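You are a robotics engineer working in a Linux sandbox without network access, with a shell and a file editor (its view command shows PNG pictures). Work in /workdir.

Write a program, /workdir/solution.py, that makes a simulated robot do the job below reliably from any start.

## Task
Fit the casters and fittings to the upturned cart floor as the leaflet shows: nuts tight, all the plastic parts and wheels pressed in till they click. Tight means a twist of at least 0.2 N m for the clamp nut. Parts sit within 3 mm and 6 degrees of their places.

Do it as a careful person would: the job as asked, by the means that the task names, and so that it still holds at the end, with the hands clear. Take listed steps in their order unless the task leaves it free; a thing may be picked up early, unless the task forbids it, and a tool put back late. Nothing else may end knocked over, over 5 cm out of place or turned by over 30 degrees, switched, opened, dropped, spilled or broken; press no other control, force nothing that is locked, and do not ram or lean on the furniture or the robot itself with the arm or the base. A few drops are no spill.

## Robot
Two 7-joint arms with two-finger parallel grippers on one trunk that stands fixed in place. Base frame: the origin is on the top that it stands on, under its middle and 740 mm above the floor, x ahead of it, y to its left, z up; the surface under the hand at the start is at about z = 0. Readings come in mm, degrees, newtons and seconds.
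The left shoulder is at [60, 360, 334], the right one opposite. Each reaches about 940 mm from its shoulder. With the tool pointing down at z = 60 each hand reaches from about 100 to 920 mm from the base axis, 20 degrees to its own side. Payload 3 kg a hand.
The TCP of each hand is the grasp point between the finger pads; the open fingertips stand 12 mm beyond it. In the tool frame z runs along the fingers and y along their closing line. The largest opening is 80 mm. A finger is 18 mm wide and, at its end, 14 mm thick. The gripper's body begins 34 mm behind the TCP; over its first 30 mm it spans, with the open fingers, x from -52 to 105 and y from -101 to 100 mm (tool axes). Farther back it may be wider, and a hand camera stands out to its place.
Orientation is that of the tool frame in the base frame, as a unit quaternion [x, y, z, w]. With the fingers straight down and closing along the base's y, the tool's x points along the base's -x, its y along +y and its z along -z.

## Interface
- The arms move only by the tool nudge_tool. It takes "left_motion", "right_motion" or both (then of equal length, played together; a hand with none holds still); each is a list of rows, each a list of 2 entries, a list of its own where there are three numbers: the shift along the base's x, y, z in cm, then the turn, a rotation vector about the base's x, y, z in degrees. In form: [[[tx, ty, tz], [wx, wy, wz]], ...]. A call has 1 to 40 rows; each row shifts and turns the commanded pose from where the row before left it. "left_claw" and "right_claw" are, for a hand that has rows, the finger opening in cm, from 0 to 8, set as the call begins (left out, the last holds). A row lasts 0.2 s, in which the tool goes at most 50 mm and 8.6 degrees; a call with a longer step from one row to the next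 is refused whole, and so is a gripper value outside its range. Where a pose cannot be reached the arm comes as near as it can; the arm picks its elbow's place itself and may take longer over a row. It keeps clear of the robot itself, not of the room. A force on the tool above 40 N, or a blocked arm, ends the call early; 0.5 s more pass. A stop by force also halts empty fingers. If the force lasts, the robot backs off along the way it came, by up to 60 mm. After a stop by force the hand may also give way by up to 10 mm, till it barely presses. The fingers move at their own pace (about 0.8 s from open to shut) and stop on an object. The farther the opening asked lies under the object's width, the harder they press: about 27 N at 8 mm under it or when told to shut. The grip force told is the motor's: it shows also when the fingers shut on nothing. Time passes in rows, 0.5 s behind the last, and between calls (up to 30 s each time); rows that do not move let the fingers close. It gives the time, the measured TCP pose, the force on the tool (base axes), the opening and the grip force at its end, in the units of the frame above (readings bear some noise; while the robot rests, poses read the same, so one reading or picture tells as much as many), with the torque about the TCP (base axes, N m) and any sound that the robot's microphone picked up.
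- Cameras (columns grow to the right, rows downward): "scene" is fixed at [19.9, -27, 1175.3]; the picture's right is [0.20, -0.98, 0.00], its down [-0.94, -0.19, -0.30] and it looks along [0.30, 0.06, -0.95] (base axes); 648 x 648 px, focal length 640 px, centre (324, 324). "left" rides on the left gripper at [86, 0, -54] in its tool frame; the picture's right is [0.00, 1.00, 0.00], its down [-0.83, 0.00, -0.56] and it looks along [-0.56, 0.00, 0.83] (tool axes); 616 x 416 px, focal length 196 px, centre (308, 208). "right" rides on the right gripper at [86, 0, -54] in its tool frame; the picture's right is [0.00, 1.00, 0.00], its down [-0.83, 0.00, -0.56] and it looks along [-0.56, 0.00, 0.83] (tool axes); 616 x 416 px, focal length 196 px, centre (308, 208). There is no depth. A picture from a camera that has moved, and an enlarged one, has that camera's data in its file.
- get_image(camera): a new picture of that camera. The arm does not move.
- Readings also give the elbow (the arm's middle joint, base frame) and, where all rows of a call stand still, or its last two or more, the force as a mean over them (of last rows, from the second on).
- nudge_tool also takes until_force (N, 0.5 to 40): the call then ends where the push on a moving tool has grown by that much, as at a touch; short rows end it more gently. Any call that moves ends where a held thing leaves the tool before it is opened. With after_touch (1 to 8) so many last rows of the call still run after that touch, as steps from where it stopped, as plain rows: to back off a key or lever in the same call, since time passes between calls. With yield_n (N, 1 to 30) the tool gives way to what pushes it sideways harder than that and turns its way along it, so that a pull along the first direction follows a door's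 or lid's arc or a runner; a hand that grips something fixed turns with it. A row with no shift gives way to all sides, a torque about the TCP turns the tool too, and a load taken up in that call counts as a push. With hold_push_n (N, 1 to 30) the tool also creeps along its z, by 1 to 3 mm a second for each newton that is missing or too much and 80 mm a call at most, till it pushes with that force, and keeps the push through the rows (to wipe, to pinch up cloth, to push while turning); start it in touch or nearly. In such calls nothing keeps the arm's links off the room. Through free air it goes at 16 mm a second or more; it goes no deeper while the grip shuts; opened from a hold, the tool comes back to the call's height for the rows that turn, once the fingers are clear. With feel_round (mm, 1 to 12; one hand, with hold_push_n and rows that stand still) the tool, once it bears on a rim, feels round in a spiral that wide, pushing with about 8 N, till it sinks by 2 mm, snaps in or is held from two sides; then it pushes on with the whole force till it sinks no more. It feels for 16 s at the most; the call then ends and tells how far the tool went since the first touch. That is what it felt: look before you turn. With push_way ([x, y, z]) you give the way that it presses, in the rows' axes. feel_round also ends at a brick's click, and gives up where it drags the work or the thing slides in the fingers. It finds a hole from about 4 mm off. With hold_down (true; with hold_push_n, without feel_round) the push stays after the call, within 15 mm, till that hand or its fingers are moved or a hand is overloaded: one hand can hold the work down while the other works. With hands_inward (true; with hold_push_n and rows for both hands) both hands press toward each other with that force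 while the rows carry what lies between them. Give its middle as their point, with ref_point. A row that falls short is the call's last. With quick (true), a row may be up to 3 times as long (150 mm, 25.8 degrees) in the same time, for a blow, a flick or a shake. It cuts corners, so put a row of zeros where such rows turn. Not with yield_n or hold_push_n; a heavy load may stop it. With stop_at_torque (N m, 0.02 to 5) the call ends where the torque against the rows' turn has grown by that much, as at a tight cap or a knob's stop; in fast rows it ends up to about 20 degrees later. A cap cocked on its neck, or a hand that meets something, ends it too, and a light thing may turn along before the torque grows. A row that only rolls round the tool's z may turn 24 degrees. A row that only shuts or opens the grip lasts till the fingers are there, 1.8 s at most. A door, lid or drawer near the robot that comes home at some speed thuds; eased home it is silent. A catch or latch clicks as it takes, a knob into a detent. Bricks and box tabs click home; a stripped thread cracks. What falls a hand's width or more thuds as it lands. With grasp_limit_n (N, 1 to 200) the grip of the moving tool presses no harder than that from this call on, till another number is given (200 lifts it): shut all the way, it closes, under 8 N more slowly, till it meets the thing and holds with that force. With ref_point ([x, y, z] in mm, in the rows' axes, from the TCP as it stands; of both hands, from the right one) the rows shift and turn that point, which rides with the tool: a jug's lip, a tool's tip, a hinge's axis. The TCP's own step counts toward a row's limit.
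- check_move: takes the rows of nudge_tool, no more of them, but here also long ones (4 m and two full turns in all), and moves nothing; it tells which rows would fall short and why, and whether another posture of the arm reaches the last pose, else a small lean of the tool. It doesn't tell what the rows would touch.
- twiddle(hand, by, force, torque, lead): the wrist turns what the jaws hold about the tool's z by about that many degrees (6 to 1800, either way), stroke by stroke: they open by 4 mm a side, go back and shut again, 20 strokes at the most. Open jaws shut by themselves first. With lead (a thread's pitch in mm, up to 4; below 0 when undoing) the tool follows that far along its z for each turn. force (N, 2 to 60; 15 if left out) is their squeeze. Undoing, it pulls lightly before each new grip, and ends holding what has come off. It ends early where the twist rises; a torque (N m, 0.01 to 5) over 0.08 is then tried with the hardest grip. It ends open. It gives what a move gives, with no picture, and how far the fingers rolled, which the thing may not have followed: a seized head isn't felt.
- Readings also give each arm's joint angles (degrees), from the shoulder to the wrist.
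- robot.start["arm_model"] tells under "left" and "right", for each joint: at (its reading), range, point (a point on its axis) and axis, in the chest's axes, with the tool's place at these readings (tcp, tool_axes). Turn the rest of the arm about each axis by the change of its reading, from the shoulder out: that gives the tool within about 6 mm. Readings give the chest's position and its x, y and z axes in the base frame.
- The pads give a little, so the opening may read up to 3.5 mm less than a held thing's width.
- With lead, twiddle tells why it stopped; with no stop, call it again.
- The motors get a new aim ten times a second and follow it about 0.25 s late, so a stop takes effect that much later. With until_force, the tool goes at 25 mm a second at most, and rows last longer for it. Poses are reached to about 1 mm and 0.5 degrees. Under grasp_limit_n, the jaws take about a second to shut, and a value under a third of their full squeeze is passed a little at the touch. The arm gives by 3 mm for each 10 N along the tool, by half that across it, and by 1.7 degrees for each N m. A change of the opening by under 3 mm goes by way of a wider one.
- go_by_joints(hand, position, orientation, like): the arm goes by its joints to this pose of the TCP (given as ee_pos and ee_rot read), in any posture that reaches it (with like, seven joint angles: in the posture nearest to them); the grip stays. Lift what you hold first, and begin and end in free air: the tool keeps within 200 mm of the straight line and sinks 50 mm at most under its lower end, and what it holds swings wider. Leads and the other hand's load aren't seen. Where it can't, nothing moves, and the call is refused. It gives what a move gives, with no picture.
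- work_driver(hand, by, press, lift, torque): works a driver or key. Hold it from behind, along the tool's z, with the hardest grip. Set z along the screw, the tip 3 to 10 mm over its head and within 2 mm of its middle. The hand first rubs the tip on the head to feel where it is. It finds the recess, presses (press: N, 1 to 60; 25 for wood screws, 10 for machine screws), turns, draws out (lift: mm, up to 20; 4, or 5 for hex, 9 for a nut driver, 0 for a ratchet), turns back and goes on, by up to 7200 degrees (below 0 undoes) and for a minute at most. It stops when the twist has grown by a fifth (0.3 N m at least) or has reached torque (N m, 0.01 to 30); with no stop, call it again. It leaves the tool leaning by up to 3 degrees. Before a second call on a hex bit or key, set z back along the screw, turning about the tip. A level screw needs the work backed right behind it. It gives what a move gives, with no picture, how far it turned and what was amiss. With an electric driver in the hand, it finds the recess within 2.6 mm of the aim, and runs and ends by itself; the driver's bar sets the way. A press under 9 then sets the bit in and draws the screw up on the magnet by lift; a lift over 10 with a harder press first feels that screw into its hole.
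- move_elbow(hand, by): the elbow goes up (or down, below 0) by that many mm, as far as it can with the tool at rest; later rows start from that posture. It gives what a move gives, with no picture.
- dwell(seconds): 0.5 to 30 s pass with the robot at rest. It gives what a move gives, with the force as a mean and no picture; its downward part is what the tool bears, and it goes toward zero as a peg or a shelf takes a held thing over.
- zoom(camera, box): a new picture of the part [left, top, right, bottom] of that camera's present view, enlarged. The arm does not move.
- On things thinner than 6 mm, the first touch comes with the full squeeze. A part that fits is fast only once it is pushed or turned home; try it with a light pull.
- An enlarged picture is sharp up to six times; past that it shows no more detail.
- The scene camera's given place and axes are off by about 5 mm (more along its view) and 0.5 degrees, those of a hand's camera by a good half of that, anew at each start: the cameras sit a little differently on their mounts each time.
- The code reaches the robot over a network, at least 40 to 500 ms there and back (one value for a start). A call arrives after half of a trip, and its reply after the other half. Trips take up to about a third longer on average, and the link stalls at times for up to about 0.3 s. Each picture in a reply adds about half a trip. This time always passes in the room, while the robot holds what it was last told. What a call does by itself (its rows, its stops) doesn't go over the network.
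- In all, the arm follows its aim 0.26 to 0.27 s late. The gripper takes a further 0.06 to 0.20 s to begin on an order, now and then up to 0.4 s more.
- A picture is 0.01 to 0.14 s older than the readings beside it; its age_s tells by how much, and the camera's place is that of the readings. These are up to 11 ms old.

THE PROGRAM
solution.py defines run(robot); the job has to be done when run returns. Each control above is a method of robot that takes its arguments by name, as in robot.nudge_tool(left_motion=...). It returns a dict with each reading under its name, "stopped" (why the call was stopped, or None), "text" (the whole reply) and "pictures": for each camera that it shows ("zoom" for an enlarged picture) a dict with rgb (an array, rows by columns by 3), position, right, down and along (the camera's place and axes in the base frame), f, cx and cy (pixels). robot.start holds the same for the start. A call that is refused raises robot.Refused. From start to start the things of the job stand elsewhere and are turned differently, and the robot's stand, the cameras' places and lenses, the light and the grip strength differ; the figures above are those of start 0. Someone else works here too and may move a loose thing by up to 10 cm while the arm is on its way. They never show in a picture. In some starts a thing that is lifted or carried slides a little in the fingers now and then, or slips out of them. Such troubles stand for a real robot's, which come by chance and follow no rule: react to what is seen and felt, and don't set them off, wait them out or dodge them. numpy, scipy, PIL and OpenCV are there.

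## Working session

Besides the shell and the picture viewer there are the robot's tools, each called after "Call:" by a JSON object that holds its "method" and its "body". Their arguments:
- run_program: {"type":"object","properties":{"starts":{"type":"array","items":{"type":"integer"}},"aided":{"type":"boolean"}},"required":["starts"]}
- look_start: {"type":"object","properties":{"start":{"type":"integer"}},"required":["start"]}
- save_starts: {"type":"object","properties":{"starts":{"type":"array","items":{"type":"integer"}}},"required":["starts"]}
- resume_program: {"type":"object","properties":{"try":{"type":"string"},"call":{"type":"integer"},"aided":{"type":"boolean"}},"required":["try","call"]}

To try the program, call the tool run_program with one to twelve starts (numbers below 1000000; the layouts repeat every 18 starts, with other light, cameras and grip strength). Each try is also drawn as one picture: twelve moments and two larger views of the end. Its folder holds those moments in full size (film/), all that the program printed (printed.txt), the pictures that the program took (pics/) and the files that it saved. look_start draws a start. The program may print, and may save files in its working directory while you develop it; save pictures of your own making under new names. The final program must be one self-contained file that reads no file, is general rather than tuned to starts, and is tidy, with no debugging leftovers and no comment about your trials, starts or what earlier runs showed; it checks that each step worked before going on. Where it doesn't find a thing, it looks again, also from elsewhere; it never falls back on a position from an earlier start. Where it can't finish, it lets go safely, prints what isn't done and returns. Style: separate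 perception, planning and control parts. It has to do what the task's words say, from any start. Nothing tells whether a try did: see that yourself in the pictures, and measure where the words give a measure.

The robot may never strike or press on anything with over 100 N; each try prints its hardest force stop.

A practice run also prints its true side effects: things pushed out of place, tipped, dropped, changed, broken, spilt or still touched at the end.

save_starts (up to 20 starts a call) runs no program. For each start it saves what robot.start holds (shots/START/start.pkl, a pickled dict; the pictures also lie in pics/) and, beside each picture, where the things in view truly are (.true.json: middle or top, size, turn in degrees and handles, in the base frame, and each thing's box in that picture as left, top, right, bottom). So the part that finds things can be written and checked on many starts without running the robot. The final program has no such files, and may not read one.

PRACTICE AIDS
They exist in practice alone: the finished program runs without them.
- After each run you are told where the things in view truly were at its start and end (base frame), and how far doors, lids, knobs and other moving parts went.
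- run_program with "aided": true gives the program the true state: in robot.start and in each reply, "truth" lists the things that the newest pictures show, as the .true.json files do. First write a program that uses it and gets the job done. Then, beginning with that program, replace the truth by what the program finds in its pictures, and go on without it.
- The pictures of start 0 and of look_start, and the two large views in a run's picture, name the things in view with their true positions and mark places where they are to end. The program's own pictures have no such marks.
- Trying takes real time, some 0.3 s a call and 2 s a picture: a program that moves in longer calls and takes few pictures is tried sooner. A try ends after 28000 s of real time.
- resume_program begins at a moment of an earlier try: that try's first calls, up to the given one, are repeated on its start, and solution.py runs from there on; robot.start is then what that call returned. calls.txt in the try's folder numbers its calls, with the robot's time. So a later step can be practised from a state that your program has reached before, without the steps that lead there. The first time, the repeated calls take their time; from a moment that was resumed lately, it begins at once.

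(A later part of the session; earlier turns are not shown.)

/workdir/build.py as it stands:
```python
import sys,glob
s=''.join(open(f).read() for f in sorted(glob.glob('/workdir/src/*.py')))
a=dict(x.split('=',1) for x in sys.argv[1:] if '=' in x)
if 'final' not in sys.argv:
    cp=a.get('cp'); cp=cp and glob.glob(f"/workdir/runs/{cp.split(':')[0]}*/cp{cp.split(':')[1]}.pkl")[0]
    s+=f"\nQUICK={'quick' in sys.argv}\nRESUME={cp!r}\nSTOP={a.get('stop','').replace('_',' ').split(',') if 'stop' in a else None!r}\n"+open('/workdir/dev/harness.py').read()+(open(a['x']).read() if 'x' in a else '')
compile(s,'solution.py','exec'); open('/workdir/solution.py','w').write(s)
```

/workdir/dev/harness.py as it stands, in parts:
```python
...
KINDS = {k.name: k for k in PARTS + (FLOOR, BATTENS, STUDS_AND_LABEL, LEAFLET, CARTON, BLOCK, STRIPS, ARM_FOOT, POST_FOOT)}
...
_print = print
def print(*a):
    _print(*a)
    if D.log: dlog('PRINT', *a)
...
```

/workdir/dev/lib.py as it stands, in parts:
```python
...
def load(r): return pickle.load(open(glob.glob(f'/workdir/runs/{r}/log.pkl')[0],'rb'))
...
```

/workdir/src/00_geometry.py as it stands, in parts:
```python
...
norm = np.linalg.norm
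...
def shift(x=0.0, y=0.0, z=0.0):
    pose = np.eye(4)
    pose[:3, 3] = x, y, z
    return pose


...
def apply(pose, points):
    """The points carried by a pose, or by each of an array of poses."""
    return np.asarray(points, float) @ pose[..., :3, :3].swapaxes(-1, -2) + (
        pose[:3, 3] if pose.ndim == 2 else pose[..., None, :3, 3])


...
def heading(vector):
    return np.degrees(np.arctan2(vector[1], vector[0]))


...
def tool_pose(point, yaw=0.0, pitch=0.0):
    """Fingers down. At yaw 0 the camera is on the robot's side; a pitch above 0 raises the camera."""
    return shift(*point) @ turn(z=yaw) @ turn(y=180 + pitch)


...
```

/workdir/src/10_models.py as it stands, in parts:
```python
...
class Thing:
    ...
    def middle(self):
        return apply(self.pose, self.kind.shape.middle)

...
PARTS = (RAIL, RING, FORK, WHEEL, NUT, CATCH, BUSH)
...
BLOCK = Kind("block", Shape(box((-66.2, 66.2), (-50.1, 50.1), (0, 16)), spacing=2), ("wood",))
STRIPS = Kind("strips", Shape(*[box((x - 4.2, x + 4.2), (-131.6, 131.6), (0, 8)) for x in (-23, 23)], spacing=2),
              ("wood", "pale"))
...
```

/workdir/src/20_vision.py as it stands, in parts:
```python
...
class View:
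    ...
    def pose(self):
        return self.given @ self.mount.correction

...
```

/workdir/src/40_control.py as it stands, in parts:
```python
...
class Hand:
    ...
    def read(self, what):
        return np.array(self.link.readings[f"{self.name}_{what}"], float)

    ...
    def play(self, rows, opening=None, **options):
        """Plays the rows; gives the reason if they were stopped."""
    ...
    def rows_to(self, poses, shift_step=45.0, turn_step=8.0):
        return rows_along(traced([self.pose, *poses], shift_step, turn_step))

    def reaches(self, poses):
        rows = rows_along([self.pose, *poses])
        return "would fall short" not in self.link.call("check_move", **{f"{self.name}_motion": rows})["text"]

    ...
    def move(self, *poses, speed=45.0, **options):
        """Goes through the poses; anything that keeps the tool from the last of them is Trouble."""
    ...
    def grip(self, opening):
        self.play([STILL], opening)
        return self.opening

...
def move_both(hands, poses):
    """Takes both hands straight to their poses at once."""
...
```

View /workdir/view/a.png

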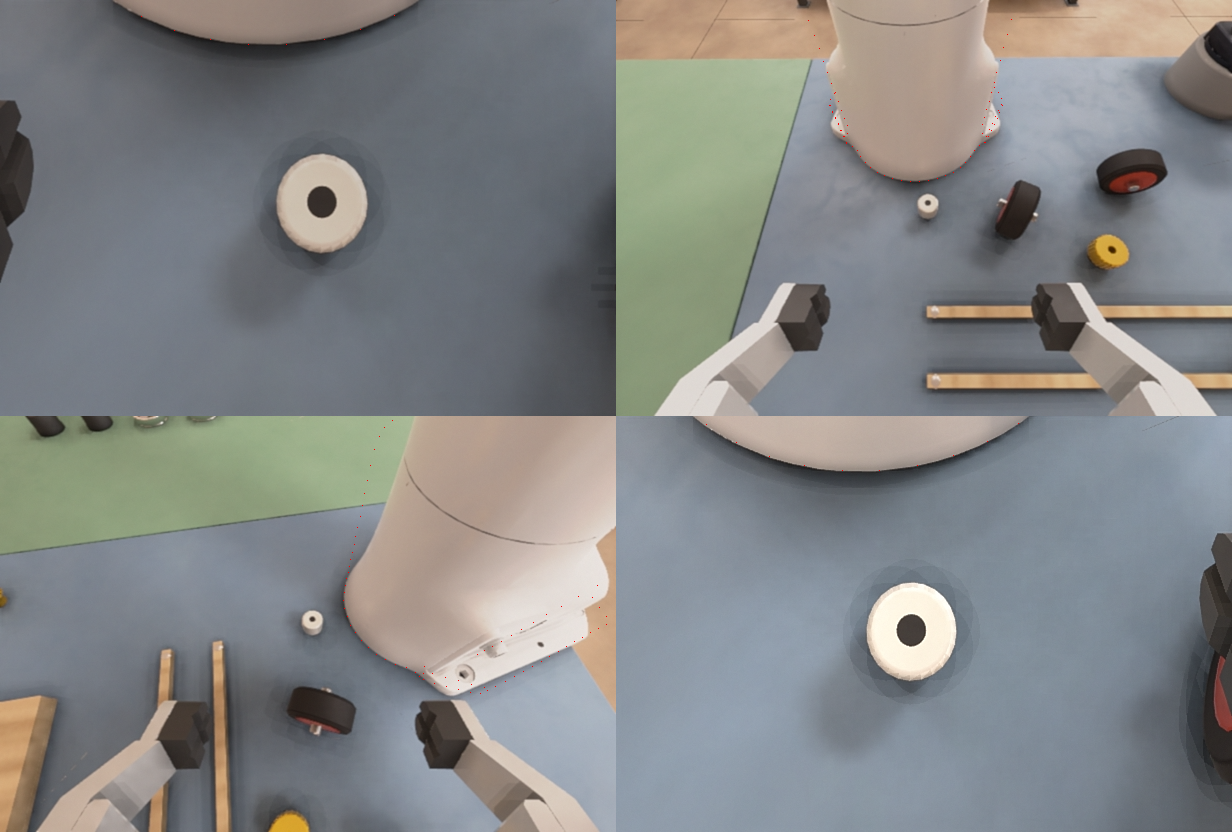

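View /workdir/runs/037_start1/film.png

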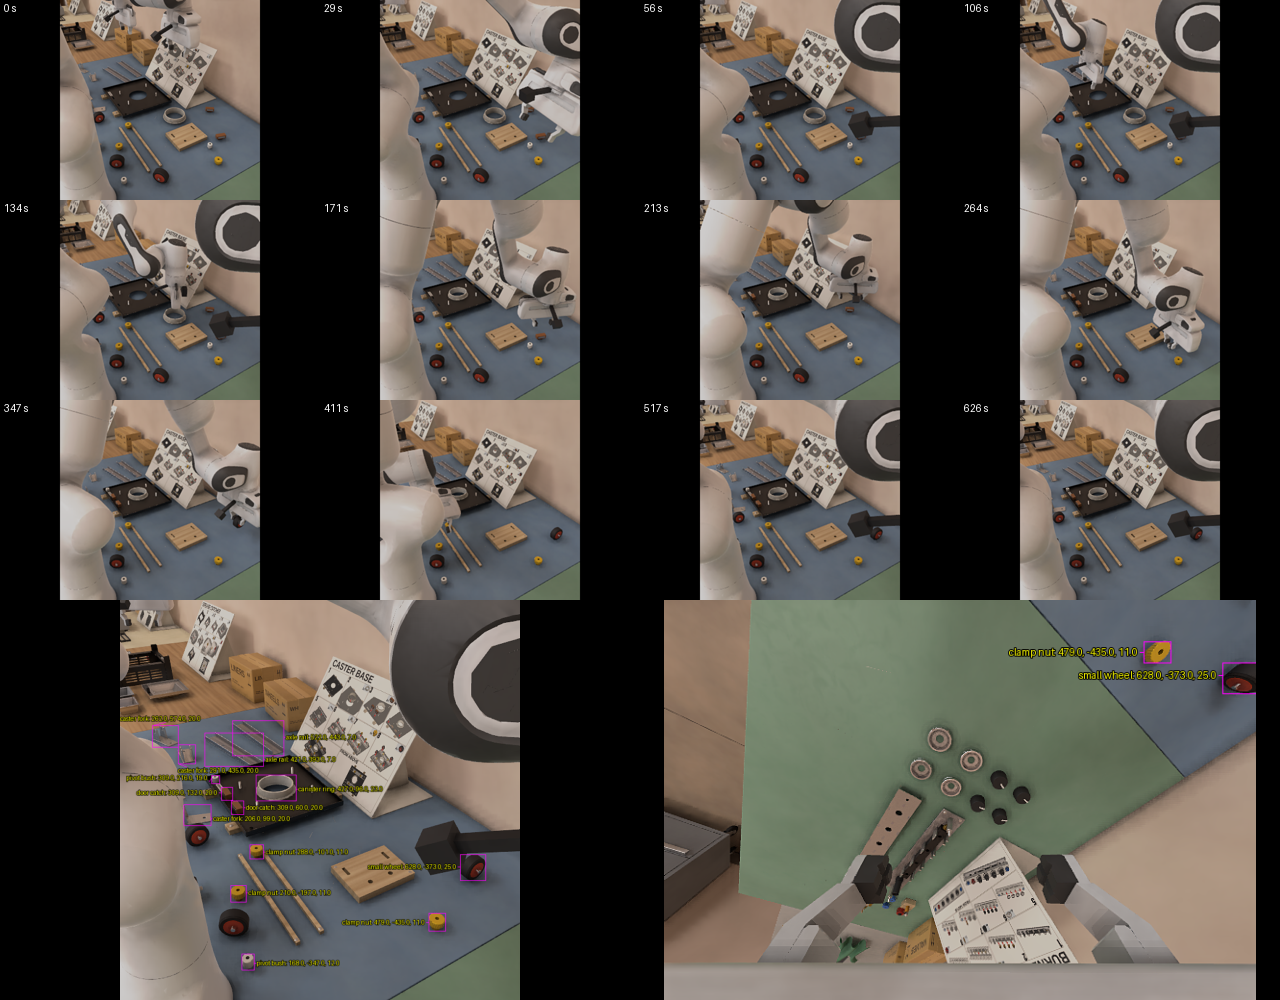

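```bash
cd /workdir/dev; export OMP_NUM_THREADS=1 OPENBLAS_NUM_THREADS=1; python - <<'E'
from cpl import *
for s in range(18):
    T=[Thing(KINDS[a],b) for a,b in pickle.load(open(f'stock{s}.pkl','rb')) if a in KINDS]
    o=[]
    for t in T:
        if t.kind in PARTS:
            for nm,c,lim in (('L',(60,360),150),('R',(60,-360),150),('P',(0,0),110)):
                d=norm(t.middle[:2]-c); e=norm(apply(t.pose,t.kind.shape.corners)[:,:2]-c,axis=1).min()
                if d<lim: o.append(f"{t.kind.name.split()[-1]}{nm} r{d:.0f} e{e:.0f} a{heading(t.middle[:2]-c):.0f}")
    print(s,' | '.join(o))
import re
res=[]
for f in glob.glob('/workdir/runs/*/log.txt'):
    for l in open(f):
        m=re.search(r'\((-?[\d.]+),(-?[\d.]+),(-?[\d.]+) y(-?[\d.]+) p(-?[\d.]+)\) F',l)
        if m and "claw': 0.0" in l:
            x,y,z,yaw,p=map(float,m.groups()); r=min(np.hypot(x-60,y-360),np.hypot(x-60,y+360))
            if r<165 and z<70: res.append((round(r),f.split('/')[-2],l.split()[0],x,y,z,yaw,p))
for r in sorted(res)[:14]: print(r)
E
grep -l "hand on the robot" /workdir/runs/*/log.txt
```

```text
0 
1 wheelR r143 e126 a40 | bushR r106 e97 a7
2 
3 forkL r122 e104 a1 | wheelR r140 e123 a3 | nutP r98 e85 a-43
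4 nutR r132 e119 a50 | bushR r129 e120 a-3
5 nutR r117 e104 a-38
6 
7 
8 bushR r127 e118 a20
9 catchR r128 e117 a72
10 nutR r146 e133 a67
11 bushR r142 e133 a-4
12 forkL r132 e89 a-40 | bushR r127 e118 a6
13 
14 
15 
16 
17 wheelR r149 e123 a-41
(129, '022_start9', '[175', 99.7, -237.4, 27.3, 59.9, 59.8)
(130, '037_start9', '[193', 100.2, -236.4, 20.4, 60.3, 50.0)
(131, '037_start3', '[768', 190.1, 346.5, 30.4, -4.4, 49.5)
(134, '037_start3', '[741', 190.7, 332.5, 29.5, -17.8, 49.9)
(135, '036_start12', '[578', 194.7, -347.2, 23.5, 0.1, 49.9)
(135, '036_start4', '[273', 195.1, -366.8, 32.7, 0.1, 50.1)
(135, '037_start5', '[511', 185.0, 308.6, 27.1, -25.1, 59.8)
(136, '037_start3', '[640', 194.5, 338.6, 29.8, -11.6, 50.2)
(137, '037_start3', '[673', 195.8, 342.0, 30.4, -11.2, 49.8)
(142, '037_start3', '[703', 200.6, 341.8, 32.3, -11.0, 50.2)
(144, '037_start3', '[1249', 204.0, -350.1, 27.8, -7.8, 49.8)
(148, '037_start6', '[446', 179.7, 446.9, 27.5, 54.6, 50.1)
(164, '036_start13', '[1074', 180.6, -249.4, 27.3, 29.1, 49.8)
/workdir/runs/037_start1/log.txt
```

```bash
cd /workdir/dev; export OMP_NUM_THREADS=1 OPENBLAS_NUM_THREADS=1; python - <<'E'
from cpl import *
for s in range(18):
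    T=[Thing(KINDS[a],b) for a,b in pickle.load(open(f'stock{s}.pkl','rb')) if a in KINDS]
    o=[]
    for t in T:
        if t.kind in PARTS+(STRIPS,BLOCK):
            c=(60,-360); d=norm(t.middle[:2]-c); a=heading(t.middle[:2]-c)
            if d<330 and -90<a<35: o.append(f"{t.kind.name.split()[-1]} r{d:.0f} a{a:.0f}")
    print(s,' | '.join(o))
E
ls /workdir/dev/e_*.py; cat /workdir/dev/e_*.py | head -5
```

```text
0 strips r261 a34
1 strips r262 a34 | wheel r215 a-9 | bush r106 a7
2 strips r261 a33 | wheel r183 a14 | nut r307 a12 | catch r229 a-16 | bush r281 a-9
3 strips r261 a33 | wheel r140 a3 | nut r254 a1
4 strips r226 a-14 | wheel r298 a-22 | nut r167 a32 | catch r182 a-72 | catch r293 a-6 | bush r129 a-3
5 strips r237 a24 | wheel r303 a26 | nut r117 a-38 | catch r185 a3 | catch r322 a-19
6 strips r239 a23 | wheel r297 a-1 | wheel r326 a30 | nut r316 a19 | bush r324 a-19 | bush r266 a-19
7 strips r261 a34 | wheel r245 a-10 | wheel r320 a11 | bush r280 a26
8 strips r222 a11 | wheel r272 a8 | nut r303 a20 | catch r230 a16 | catch r236 a-43 | bush r127 a20
9 strips r262 a32
10 strips r265 a33 | wheel r291 a-7 | wheel r246 a27 | nut r276 a9 | nut r324 a26
11 strips r228 a-14 | wheel r182 a-22 | nut r304 a-20 | nut r257 a-53 | catch r237 a22 | bush r326 a-46 | bush r142 a-4
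12 strips r228 a-15 | wheel r264 a21 | bush r286 a5 | bush r127 a6
13 strips r259 a33 | nut r327 a31 | nut r161 a-3 | bush r308 a23
14 strips r262 a34 | wheel r290 a-3 | catch r266 a33 | bush r301 a26
15 strips r225 a-14 | nut r322 a-20 | nut r161 a14 | catch r248 a-29
16 strips r222 a12 | wheel r155 a25 | catch r276 a-2
17 strips r222 a-13 | wheel r149 a-41 | wheel r296 a-42 | nut r310 a2 | nut r214 a30 | bush r295 a-22
/workdir/dev/e_drop.py
/workdir/dev/e_pull.py
/workdir/dev/e_push2.py

# forced drops: once per seat, with a chance
import zlib
CH = dict(rng=None, armed=None, done=set()); DROP_P = 0.5
_fit0 = Job.fit
```

```bash
cd /workdir; W=420 ./L 037_start5 690 750 | grep -v " [lr] [0-9]* \[" | grep -v "] CP" | head -24; W=330 ./L 037_start6 780 792 | head -30
```

```text
[695 t1431] = in_hand clamp nut q0.72 [-0.04 0.15 -0.37 -0.02 -0.06 0.01]
[704 t1446] > tighten (352.3,101.0,21.5 y-0.1 p180.0)
[716 t1508] twidd l 0 {hand: left, by: 720, force: 25, lead: 1.0, torque: 0.3} (351.9,101.2,45.7 y134.5 p-0.3) F [0.4, -0.1, 0.1] M [-0.01, -0.02, -0.01] w 37.9 fingers rolled: 720.0 | strokes: 5 {fingers rolled: 720.0, strokes: 5}
[718 t1560] twidd l 0 {hand: left, by: 720, force: 25, lead: 1.0, torque: 0.3} (351.9,101.1,46.3 y133.9 p-0.7) F [0.2, -0.1, -0.1] M [-0.01, 0.01, -0.01] w 37.5 fingers rolled: 720.0 | strokes: 5 {fingers rolled: 720.0, strokes: 5}
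[722 t1615] twidd l 0 {hand: left, by: 720, force: 25, lead: 1.0, torque: 0.3} (351.9,101.3,45.2 y133.1 p-0.0) F [0.3, -0.5, 0.3] M [0.01, -0.02, 0.0] w 37.5 fingers rolled: 720.0 | strokes: 5 {fingers rolled: 720.0, strokes: 5}
[724 t1630] twidd l 0 {hand: left, by: 720, force: 25, lead: 1.0, torque: 0.3} (352.0,101.5,48.5 y111.0 p-0.2) F [-0.2, -0.6, 0.0] M [-0.01, 0.0, -0.02] w 37.5 the twist at the wrist rose to the torque asked for fingers rolled: 11.0 | strokes: 2 | stopped: the twist at the wrist rose to the torque asked for {fingers rolled: 11.0, strokes: 2}
[733 t1644] > set_aside clamp nut@[ 152.2 -431.9 10.8]L0,<right c43 w26 p6.0,6.0 o0 to(357.8,356.2,28.4 y-45.0 p60.0)>
[740 t1668] check right right hand would fall short: row 25 (row 25: the arm would meet the robots body; short by 4.0 mm and 1.0 degrees; no clear posture reaches the last pose from here; it does with the tool turned by [8.0, 9.0, -9.0] degrees about the base axes)
[744 t1672] = near clamp nut q0.78 clamp nut@[ 152.8 -431.9 10.8]L0 was [ 152.2 -431.9 10.8]
[745 t1672] check right right hand would fall short: row 2 (row 2: the arm would meet the robots body; short by 58.0 mm and 1.0 degrees; no clear posture reaches the last pose from here; it does with the tool turned by [8.0, 9.0, -9.0] degrees about the base axes)
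[745 t1672] > set_aside clamp nut@[ 152.8 -431.9 10.8]L0,<right c80 w26 p6.0,6.0 o0 to(357.8,356.2,28.4 y-45.0 p60.0)>
[746 t1672] check right right hand would fall short: row 1 (row 1: the arm would meet the robots body; short by 57.0 mm and 0.0 degrees; no clear posture reaches the last pose from here; it does with the tool turned by [8.0, 9.0, -9.0] degrees about the base axes)
[746 t1672] > set_aside clamp nut@[ 152.8 -431.9 10.8]L0,<right c120 w26 p6.0,6.0 o0 to(357.8,356.2,28.4 y-45.0 p60.0)>
[747 t1672] check right right hand would fall short: row 1 (row 1: the arm would meet the robots body; short by 57.0 mm and 0.0 degrees; no clear posture reaches the last pose from here; it does with the tool turned by [8.0, 9.0, -9.0] degrees about the base axes)
[747 t1672] > set_aside clamp nut@[ 152.8 -431.9 10.8]L0,<right c160 w26 p6.0,6.0 o0 to(357.8,356.2,28.4 y-45.0 p60.0)>
[748 t1672] check right right hand would fall short: row 1 (row 1: the arm would meet the robots body; short by 57.0 mm and 0.0 degrees; no clear posture reaches the last pose from here; it does with the tool turned by [8.0, 9.0, -9.0] degrees about the base axes)
[748 t1672] > set_aside clamp nut@[ 152.8 -431.9 10.8]L0,<right c200 w26 p6.0,6.0 o0 to(357.8,356.2,28.4 y-45.0 p60.0)>
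[749 t1672] check right right hand would fall short: row 1 (row 1: the arm would meet the robots body; short by 57.0 mm and 0.0 degrees; no clear posture reaches the last pose from here; it does with the tool turned by [8.0, 9.0, -9.0] degrees about the base axes)
[749 t1672] > set_aside clamp nut@[ 152.8 -431.9 10.8]L0,<right c240 w26 p6.0,6.0 o0 to(357.8,356.2,28.4 y-45.0 p60.0)>
[750 t1672] check right right hand would fall short: row 1 (row 1: the arm would meet the robots body; short by 57.0 mm and 0.0 degrees; no clear posture reaches the last pose from here; it does with the tool turned by [8.0, 9.0, -9.0] degrees about the base axes)
[750 t1672] > set_aside clamp nut@[ 152.8 -431.9 10.8]L0,<right c280 w26 p6.0,6.0 o0 to(357.8,356.2,28.4 y-45.0 p60.0)>
[780 t1833] r 1 [0. 0. 0.] (351.7,155.4,120.8 y89.7 p0.1) F [0.0, 1.0, -0.7] M [0.01, 0.01, -0.02] w 20.2 
[781 t1833] = in_hand wheel q0.80 [-0.68 0.11 -0.34 -0.05 -0.16 0.03]
[782 t1835] r 6 [ 0. 0. -10.] (353.3,156.3,110.7 y89.7 p0.1) F [0.0, 0.7, -1.1] M [0.02, 0.03, 0.03] w 20.2 
[783 t1836] r 2 [-1. -1. -1.] (351.3,155.2,109.4 y89.7 p0.1) F [0.6, 0.5, -1.9] M [0.0, -0.01, -0.01] w 20.2 
[784 t1837] r 2 [1. 0. 1.] (352.4,155.6,110.1 y89.7 p0.1) F [0.1, -0.1, -1.0] M [-0.01, 0.01, -0.01] w 20.2 
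[785 t1841] r 20 [ -0.37 -0.3 -38.04] {uf: 6} (351.6,155.4,82.0 y90.2 p0.1) F [0.7, -0.3, -0.2] M [0.02, 0.0, -0.02] w 20.2 TOUCH 17 
[786 t1844] r 2 [0. 0. 0.] {hold_push_n: 5, feel_round: 3} (351.9,154.5,74.9 y90.1 p0.2) F [0.2, -0.3, -0.2] M [-0.03, 0.01, -0.01] w 20.2 stopped in row 2 (right hand): it sank and bears again, or is held from two sides; the commanded pose is now the measured one the right tool went since the first touch: [0.0, -0.3, -0.6] {the
[787 t1845] r 1 [0. 0. 0.] {claw: 3.22} (351.9,154.6,74.9 y90.1 p0.2) F [-0.7, -0.5, 0.5] M [0.01, 0.01, 0.03] w 32.4 
[788 t1848] r 3 [ 0. 0. 45.] {uf: 12} (351.0,154.2,118.4 y90.1 p0.2) F [-0.4, 0.0, -0.4] M [-0.03, -0.01, 0.0] w 32.4 
[788 t1848] CP wheel [351.64 -64.02 50.5 ]
[788 t1848] > fit wheel@[ 727.3 -265.5 24.9]L0,<right c54 w50 p6.0,3.5 o0 to(337.1,-65.8,57.1 y-0.1 p-35.0)>,(351.6,-64.0,50.5 y179.9 p-90.0)
[790 t1848] > ease right
[791 t1851] r 2 [ 0. 0. 81.6] (351.7,151.5,201.3 y90.1 p0.2) F [-0.9, 0.4, 0.0] M [-0.02, -0.01, -0.01] w 32.4 
[792 t1853] go_by r 0 {hand: right} (351.3,154.1,199.7 y90.2 p0.2) F [0.2, 0.0, 0.0] M [0.0, 0.0, -0.01] w 32.4 
[792 t1853] ! fit TROUBLE the right hand finds no way
[792 t1853] PRINT Trying again: the right hand finds no way.
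[792 t1853] > recover wheel,(351.6,-64.0,50.5 y179.9 p-90.0)
[792 t1853] CP wheel [351.64 -64.02 50.5 ]
[792 t1853] > fit wheel@[ 727.3 -265.5 24.9]L0,<right c94 w50 p6.0,3.5 o0 to(337.1,-65.8,57.1 y-0.1 p-35.0)>,(351.6,-64.0,50.5 y179.9 p-90.0)
```

```bash
cd /workdir; cat > dev/e_foot.py <<'E'

def experiment(job):
    hands=list(job.hands.values()); h=job.hands['right']; job.active='right'
    move_both(hands,[shift(min(0,470-x.pose[0,3]),0,max(0,290-x.pose[2,3]))@x.pose for x in hands])
    def P(r,a,z,p,da=0): return tool_pose((60+r*np.cos(np.radians(a)),-360+r*np.sin(np.radians(a)),z),a+da,p)
    h.move(P(300,0,200,60)); h.move(P(170,0,120,60),opening=0)
    for a in (0,-38):
        h.move(P(170,a,120,60))
        for p in (50,60,70,78):
            o=[]
            for z in (30,60,90,130):
                if p>=70 and z==30: z=45
                lo,hi=70,150
                for _ in range(6):
                    m=(lo+hi)/2
                    if h.reaches([P(170,a,z,p),P(m,a,z,p)]): hi=m
                    else: lo=m
                o.append((z,round(hi,1)))
            _print('check',a,p,o)
        for p,z in ((60,30),(60,60),(60,80),(60,100),(70,45),(70,80),(70,120)):
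            h.move(P(170,a,max(z,60),p)); h.move(P(140,a,z,p))
            s=h.play(h.rows_to([P(80,a,z,p)],2),until_force=3)
            _print('probe',a,p,z,'r %.1f z %.1f'%(norm(h.pose[:2,3]-(60,-360)),h.pose[2,3]),h.read('contact_force'),s and s[:90])
            h.play(h.rows_to([P(150,a,z,p)],10))
    raise SystemExit
E
python build.py x=dev/e_foot.py
```

```text
(no output)
```

Call:
{"method": "run_program", "body": {"starts": [9]}}

```text
start 9: the program ran to its end; ended at 150 s after 253 calls; force stops 0; side effects: none; picture: runs/038_start9/film.png
truly, at the start (base frame, mm): axle rail middle [376.0, 406.0, 7.0], turned -95.0 degrees; axle rail middle [495.0, 382.0, 7.0], turned -86.0 degrees; caster fork middle [148.0, 165.0, 20.0], turned -79.0 degrees; caster fork middle [166.0, 54.0, 20.0], turned -66.0 degrees; caster fork middle [271.0, 316.0, 20.0], turned 64.0 degrees; caster fork middle [188.0, 508.0, 20.0], turned -162.0 degrees; canister ring middle [482.0, -104.0, 14.0], turned 153.0 degrees; door catch middle [99.0, -239.0, 13.0], turned 151.0 degrees; door catch middle [375.0, -187.0, 13.0], turned 179.0 degrees; pivot bush middle [519.0, -363.0, 12.0], turned -143.0 degrees; pivot bush middle [672.0, -223.0, 12.0], turned 19.0 degrees; clamp nut middle [256.0, -69.0, 11.0], turned 1.0 degrees; clamp nut middle [184.0, -185.0, 11.0], turned 8.0 degrees; clamp nut middle [364.0, -60.0, 11.0], turned -89.0 degrees; clamp nut middle [417.0, -357.0, 11.0], turned 71.0 degrees; small wheel middle [433.0, 86.0, 25.0], turned -154.0 degrees
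truly, at the end (base frame, mm): axle rail middle [376.0, 406.0, 7.0], turned -95.0 degrees; axle rail middle [495.0, 382.0, 7.0], turned -86.0 degrees; caster fork middle [148.0, 165.0, 20.0], turned -79.0 degrees; caster fork middle [166.0, 54.0, 20.0], turned -66.0 degrees; caster fork middle [271.0, 316.0, 20.0], turned 64.0 degrees; caster fork middle [188.0, 508.0, 20.0], turned -162.0 degrees; canister ring middle [482.0, -104.0, 14.0], turned 153.0 degrees; door catch middle [99.0, -239.0, 13.0], turned 151.0 degrees; door catch middle [375.0, -187.0, 13.0], turned 179.0 degrees; pivot bush middle [519.0, -363.0, 12.0], turned -143.0 degrees; pivot bush middle [672.0, -223.0, 12.0], turned 19.0 degrees; clamp nut middle [256.0, -69.0, 11.0], turned 1.0 degrees; clamp nut middle [184.0, -185.0, 11.0], turned 8.0 degrees; clamp nut middle [364.0, -60.0, 11.0], turned -89.0 degrees; clamp nut middle [417.0, -357.0, 11.0], turned 71.0 degrees; small wheel middle [433.0, 86.0, 25.0], turned -154.0 degrees
check 0 50 [(30, 121.2), (60, 116.2), (90, 116.2), (130, 116.2)]
check 0 60 [(30, 115.0), (60, 116.2), (90, 113.8), (130, 113.8)]
check 0 70 [(45, 115.0), (60, 115.0), (90, 115.0), (130, 115.0)]
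check 0 78 [(45, 116.2), (60, 116.2), (90, 116.2), (130, 117.5)]
probe 0 60 30 r 133.6 z 30.4 [0.1 0.  0.2] stopped in row 5 (right hand): the force on the tool changed by as much as was asked
probe 0 60 60 r 116.7 z 60.4 [0.2 0.  0.4] None
probe 0 60 80 r 117.4 z 80.8 [-0.4  0.6  0.2] None
probe 0 60 100 r 117.0 z 99.6 [ 0.3 -0.8  0.4] None
probe 0 70 45 r 116.5 z 45.1 [1.1 0.3 0.2] None
probe 0 70 80 r 116.6 z 78.5 [-0.3  0.2 -0.4] None
probe 0 70 120 r 116.3 z 117.3 [ 0.1 -0.2 -0.3] None
check -38 50 [(30, 118.8), (60, 110.0), (90, 110.0), (130, 110.0)]
check -38 60 [(30, 107.5), (60, 110.0), (90, 108.8), (130, 108.8)]
check -38 70 [(45, 110.0), (60, 110.0), (90, 110.0), (130, 110.0)]
check -38 78 [(45, 110.0), (60, 110.0), (90, 110.0), (130, 110.0)]
probe -38 60 30 r 112.1 z 31.9 [-0.1  0.1  0.8] None
probe -38 60 60 r 111.8 z 59.4 [ 0.2  1.1 -0.3] None
probe -38 60 80 r 112.2 z 79.1 [ 0.3 -0.2 -0.4] None
probe -38 60 100 r 111.9 z 99.3 [-0.1  1.  -0.3] None
probe -38 70 45 r 111.6 z 46.4 [-0.1 -0.5  0.9] None
probe -38 70 80 r 111.3 z 79.0 [0.2 0.2 0.6] None
probe -38 70 120 r 111.8 z 120.5 [ 0.4  0.  -0.2] None
fitted 0 calls 253 sim 150 real 147 cpu 3 rss 102
```

```bash
cd /workdir; ./L 037_start1 220 223 | cut -c1-200; ./L 037_start1 241 241 | cut -c1-200; cat > dev/e_foot.py <<'E'

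def experiment(job):
    hands=list(job.hands.values()); h=job.hands['right']; job.active='right'
    move_both(hands,[shift(min(0,470-x.pose[0,3]),0,max(0,290-x.pose[2,3]))@x.pose for x in hands])
    def P(r,a,z,p,da=0,c=(60,-360)): return tool_pose((c[0]+r*np.cos(np.radians(a)),c[1]+r*np.sin(np.radians(a)),z),a+da,p)
    def lim(a,z,p,da=0,c=(60,-360),lo=60,hi=156):
        for _ in range(7):
            m=(lo+hi)/2
            if h.reaches([P(200,a,z+60,p,da,c),P(170,a,z,p,da,c),P(m,a,z,p,da,c)]): hi=m
            else: lo=m
        return round(hi,1)
    h.move(P(300,0,200,60)); h.move(P(200,0,120,60),opening=0)
    for w in (0,18,30,50,80):
        h.grip(w)
        _print('w',w,'p70',[(a,lim(a,50,70)) for a in (-60,-38,-20,0,20,40,70)])
        _print('w',w,'a0',[(p,da,lim(0,50,p,da)) for p,da in ((50,0),(60,0),(60,15),(60,30),(70,30))])
    h.move(P(250,0,200,60)); h.move(P(250,-30,200,60,0,(0,0)))
    for w in (0,30,80):
        h.grip(w)
        _print('post w',w,[(a,p,lim(a,50,p,0,(0,0),20,116)) for a,p in ((-43,50),(-43,70),(0,70))])
    raise SystemExit
E
python build.py x=dev/e_foot.py
```

```text
[220 t404] r 2 [ 0. 0. 28.3] {uf: 15} (172.2,-347.6,110.0 y0.0 p60.0) F [-0.1, -2.3, -0.7] M [0.03, -0.04, 0.0] w 30.3 
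[220 t404] > look_anew [ 168.22 -347.08 11.9 ]
[220 t404] > look_at [ 168.22 -347.08 15. ],240,190,0.00,20
[222 t407] r 3 [96.96 0.52 20.07] {claw: 8.0} (268.8,-346.8,129.2 y0.0 p60.3) F [0.0, -0.2, -0.3] M [0.0, 0.0, -0.03] w 80.0 
[223 t408] r 2 [0. 0. 0.] (268.8,-346.8,129.3 y-0.1 p60.3) F [0.6, 0.2, -0.2] M [-0.02, -0.01, 0.01] w 80.0 
[241 t442] l 2 [ 0. 0. 25.6] {uf: 15} (172.6,-347.2,110.1 y0.0 p60.0) F [-0.9, 0.4, 1.3] M [-0.01, 0.03, 0.0] w 30.3 
[241 t442] > look_anew [ 167.68 -346.86 11.9 ]
[241 t442] > look_at [ 167.68 -346.86 15. ],240,190,0.00,20
```

Call:
{"method": "run_program", "body": {"starts": [9]}}

```text
start 9: the program ran to its end; ended at 46 s after 496 calls; force stops 0; side effects: none; picture: runs/039_start9/film.png
truly, at the start (base frame, mm): axle rail middle [376.0, 406.0, 7.0], turned -95.0 degrees; axle rail middle [495.0, 382.0, 7.0], turned -86.0 degrees; caster fork middle [148.0, 165.0, 20.0], turned -79.0 degrees; caster fork middle [166.0, 54.0, 20.0], turned -66.0 degrees; caster fork middle [271.0, 316.0, 20.0], turned 64.0 degrees; caster fork middle [188.0, 508.0, 20.0], turned -162.0 degrees; canister ring middle [482.0, -104.0, 14.0], turned 153.0 degrees; door catch middle [99.0, -239.0, 13.0], turned 151.0 degrees; door catch middle [375.0, -187.0, 13.0], turned 179.0 degrees; pivot bush middle [519.0, -363.0, 12.0], turned -143.0 degrees; pivot bush middle [672.0, -223.0, 12.0], turned 19.0 degrees; clamp nut middle [256.0, -69.0, 11.0], turned 1.0 degrees; clamp nut middle [184.0, -185.0, 11.0], turned 8.0 degrees; clamp nut middle [364.0, -60.0, 11.0], turned -89.0 degrees; clamp nut middle [417.0, -357.0, 11.0], turned 71.0 degrees; small wheel middle [433.0, 86.0, 25.0], turned -154.0 degrees
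truly, at the end (base frame, mm): axle rail middle [376.0, 406.0, 7.0], turned -95.0 degrees; axle rail middle [495.0, 382.0, 7.0], turned -86.0 degrees; caster fork middle [148.0, 165.0, 20.0], turned -79.0 degrees; caster fork middle [166.0, 54.0, 20.0], turned -66.0 degrees; caster fork middle [271.0, 316.0, 20.0], turned 64.0 degrees; caster fork middle [188.0, 508.0, 20.0], turned -162.0 degrees; canister ring middle [482.0, -104.0, 14.0], turned 153.0 degrees; door catch middle [99.0, -239.0, 13.0], turned 151.0 degrees; pivot bush middle [672.0, -223.0, 12.0], turned 19.0 degrees; clamp nut middle [256.0, -69.0, 11.0], turned 1.0 degrees; clamp nut middle [184.0, -185.0, 11.0], turned 8.0 degrees; clamp nut middle [364.0, -60.0, 11.0], turned -89.0 degrees; small wheel middle [433.0, 86.0, 25.0], turned -154.0 degrees; small wheel middle [279.0, -183.0, 25.0], turned -90.0 degrees; small wheel middle [193.0, -20.0, 25.0], turned 111.0 degrees; caster base leaflet middle [670.0, 94.0, 133.0], turned -90.0 degrees
w 0 p70 [(-60, 105.0), (-38, 107.2), (-20, 112.5), (0, 115.5), (20, 117.0), (40, 115.5), (70, 117.0)]
w 0 a0 [(50, 0, 123.8), (60, 0, 116.2), (60, 15, 120.8), (60, 30, 120.8), (70, 30, 117.8)]
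w 18 p70 [(-60, 105.0), (-38, 107.2), (-20, 112.5), (0, 115.5), (20, 117.0), (40, 115.5), (70, 117.0)]
w 18 a0 [(50, 0, 123.8), (60, 0, 116.2), (60, 15, 123.0), (60, 30, 123.8), (70, 30, 123.8)]
w 30 p70 [(-60, 105.0), (-38, 106.5), (-20, 112.5), (0, 115.5), (20, 116.2), (40, 114.8), (70, 116.2)]
w 30 a0 [(50, 0, 123.8), (60, 0, 115.5), (60, 15, 123.8), (60, 30, 126.8), (70, 30, 126.0)]
w 50 p70 [(-60, 103.5), (-38, 105.0), (-20, 111.0), (0, 114.0), (20, 114.0), (40, 113.2), (70, 114.8)]
w 50 a0 [(50, 0, 123.8), (60, 0, 114.0), (60, 15, 123.8), (60, 30, 130.5), (70, 30, 129.8)]
w 80 p70 [(-60, 99.0), (-38, 101.2), (-20, 106.5), (0, 109.5), (20, 109.5), (40, 108.0), (70, 109.5)]
w 80 a0 [(50, 0, 123.8), (60, 0, 110.2), (60, 15, 123.8), (60, 30, 133.5), (70, 30, 132.8)]
post w 0 [(-43, 50, 116), (-43, 70, 64.2), (0, 70, 62.0)]
post w 30 [(-43, 50, 116), (-43, 70, 62.8), (0, 70, 61.2)]
post w 80 [(-43, 50, 116), (-43, 70, 49.2), (0, 70, 47.0)]
fitted 0 calls 496 sim 44 real 151 cpu 3 rss 102
```

```bash
cd /workdir; ls; wc -l src/*.py
```

```text
K
L
S
build.py
dev
lst.py
mont.py
pics
runs
shots
solution.py
src
src_bak_0330
src_bak_0500
start0
tile.py
view
   197 src/00_geometry.py
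   248 src/10_models.py
   522 src/20_vision.py
   453 src/30_planning.py
   160 src/40_control.py
   536 src/50_job.py
  2116 total
```

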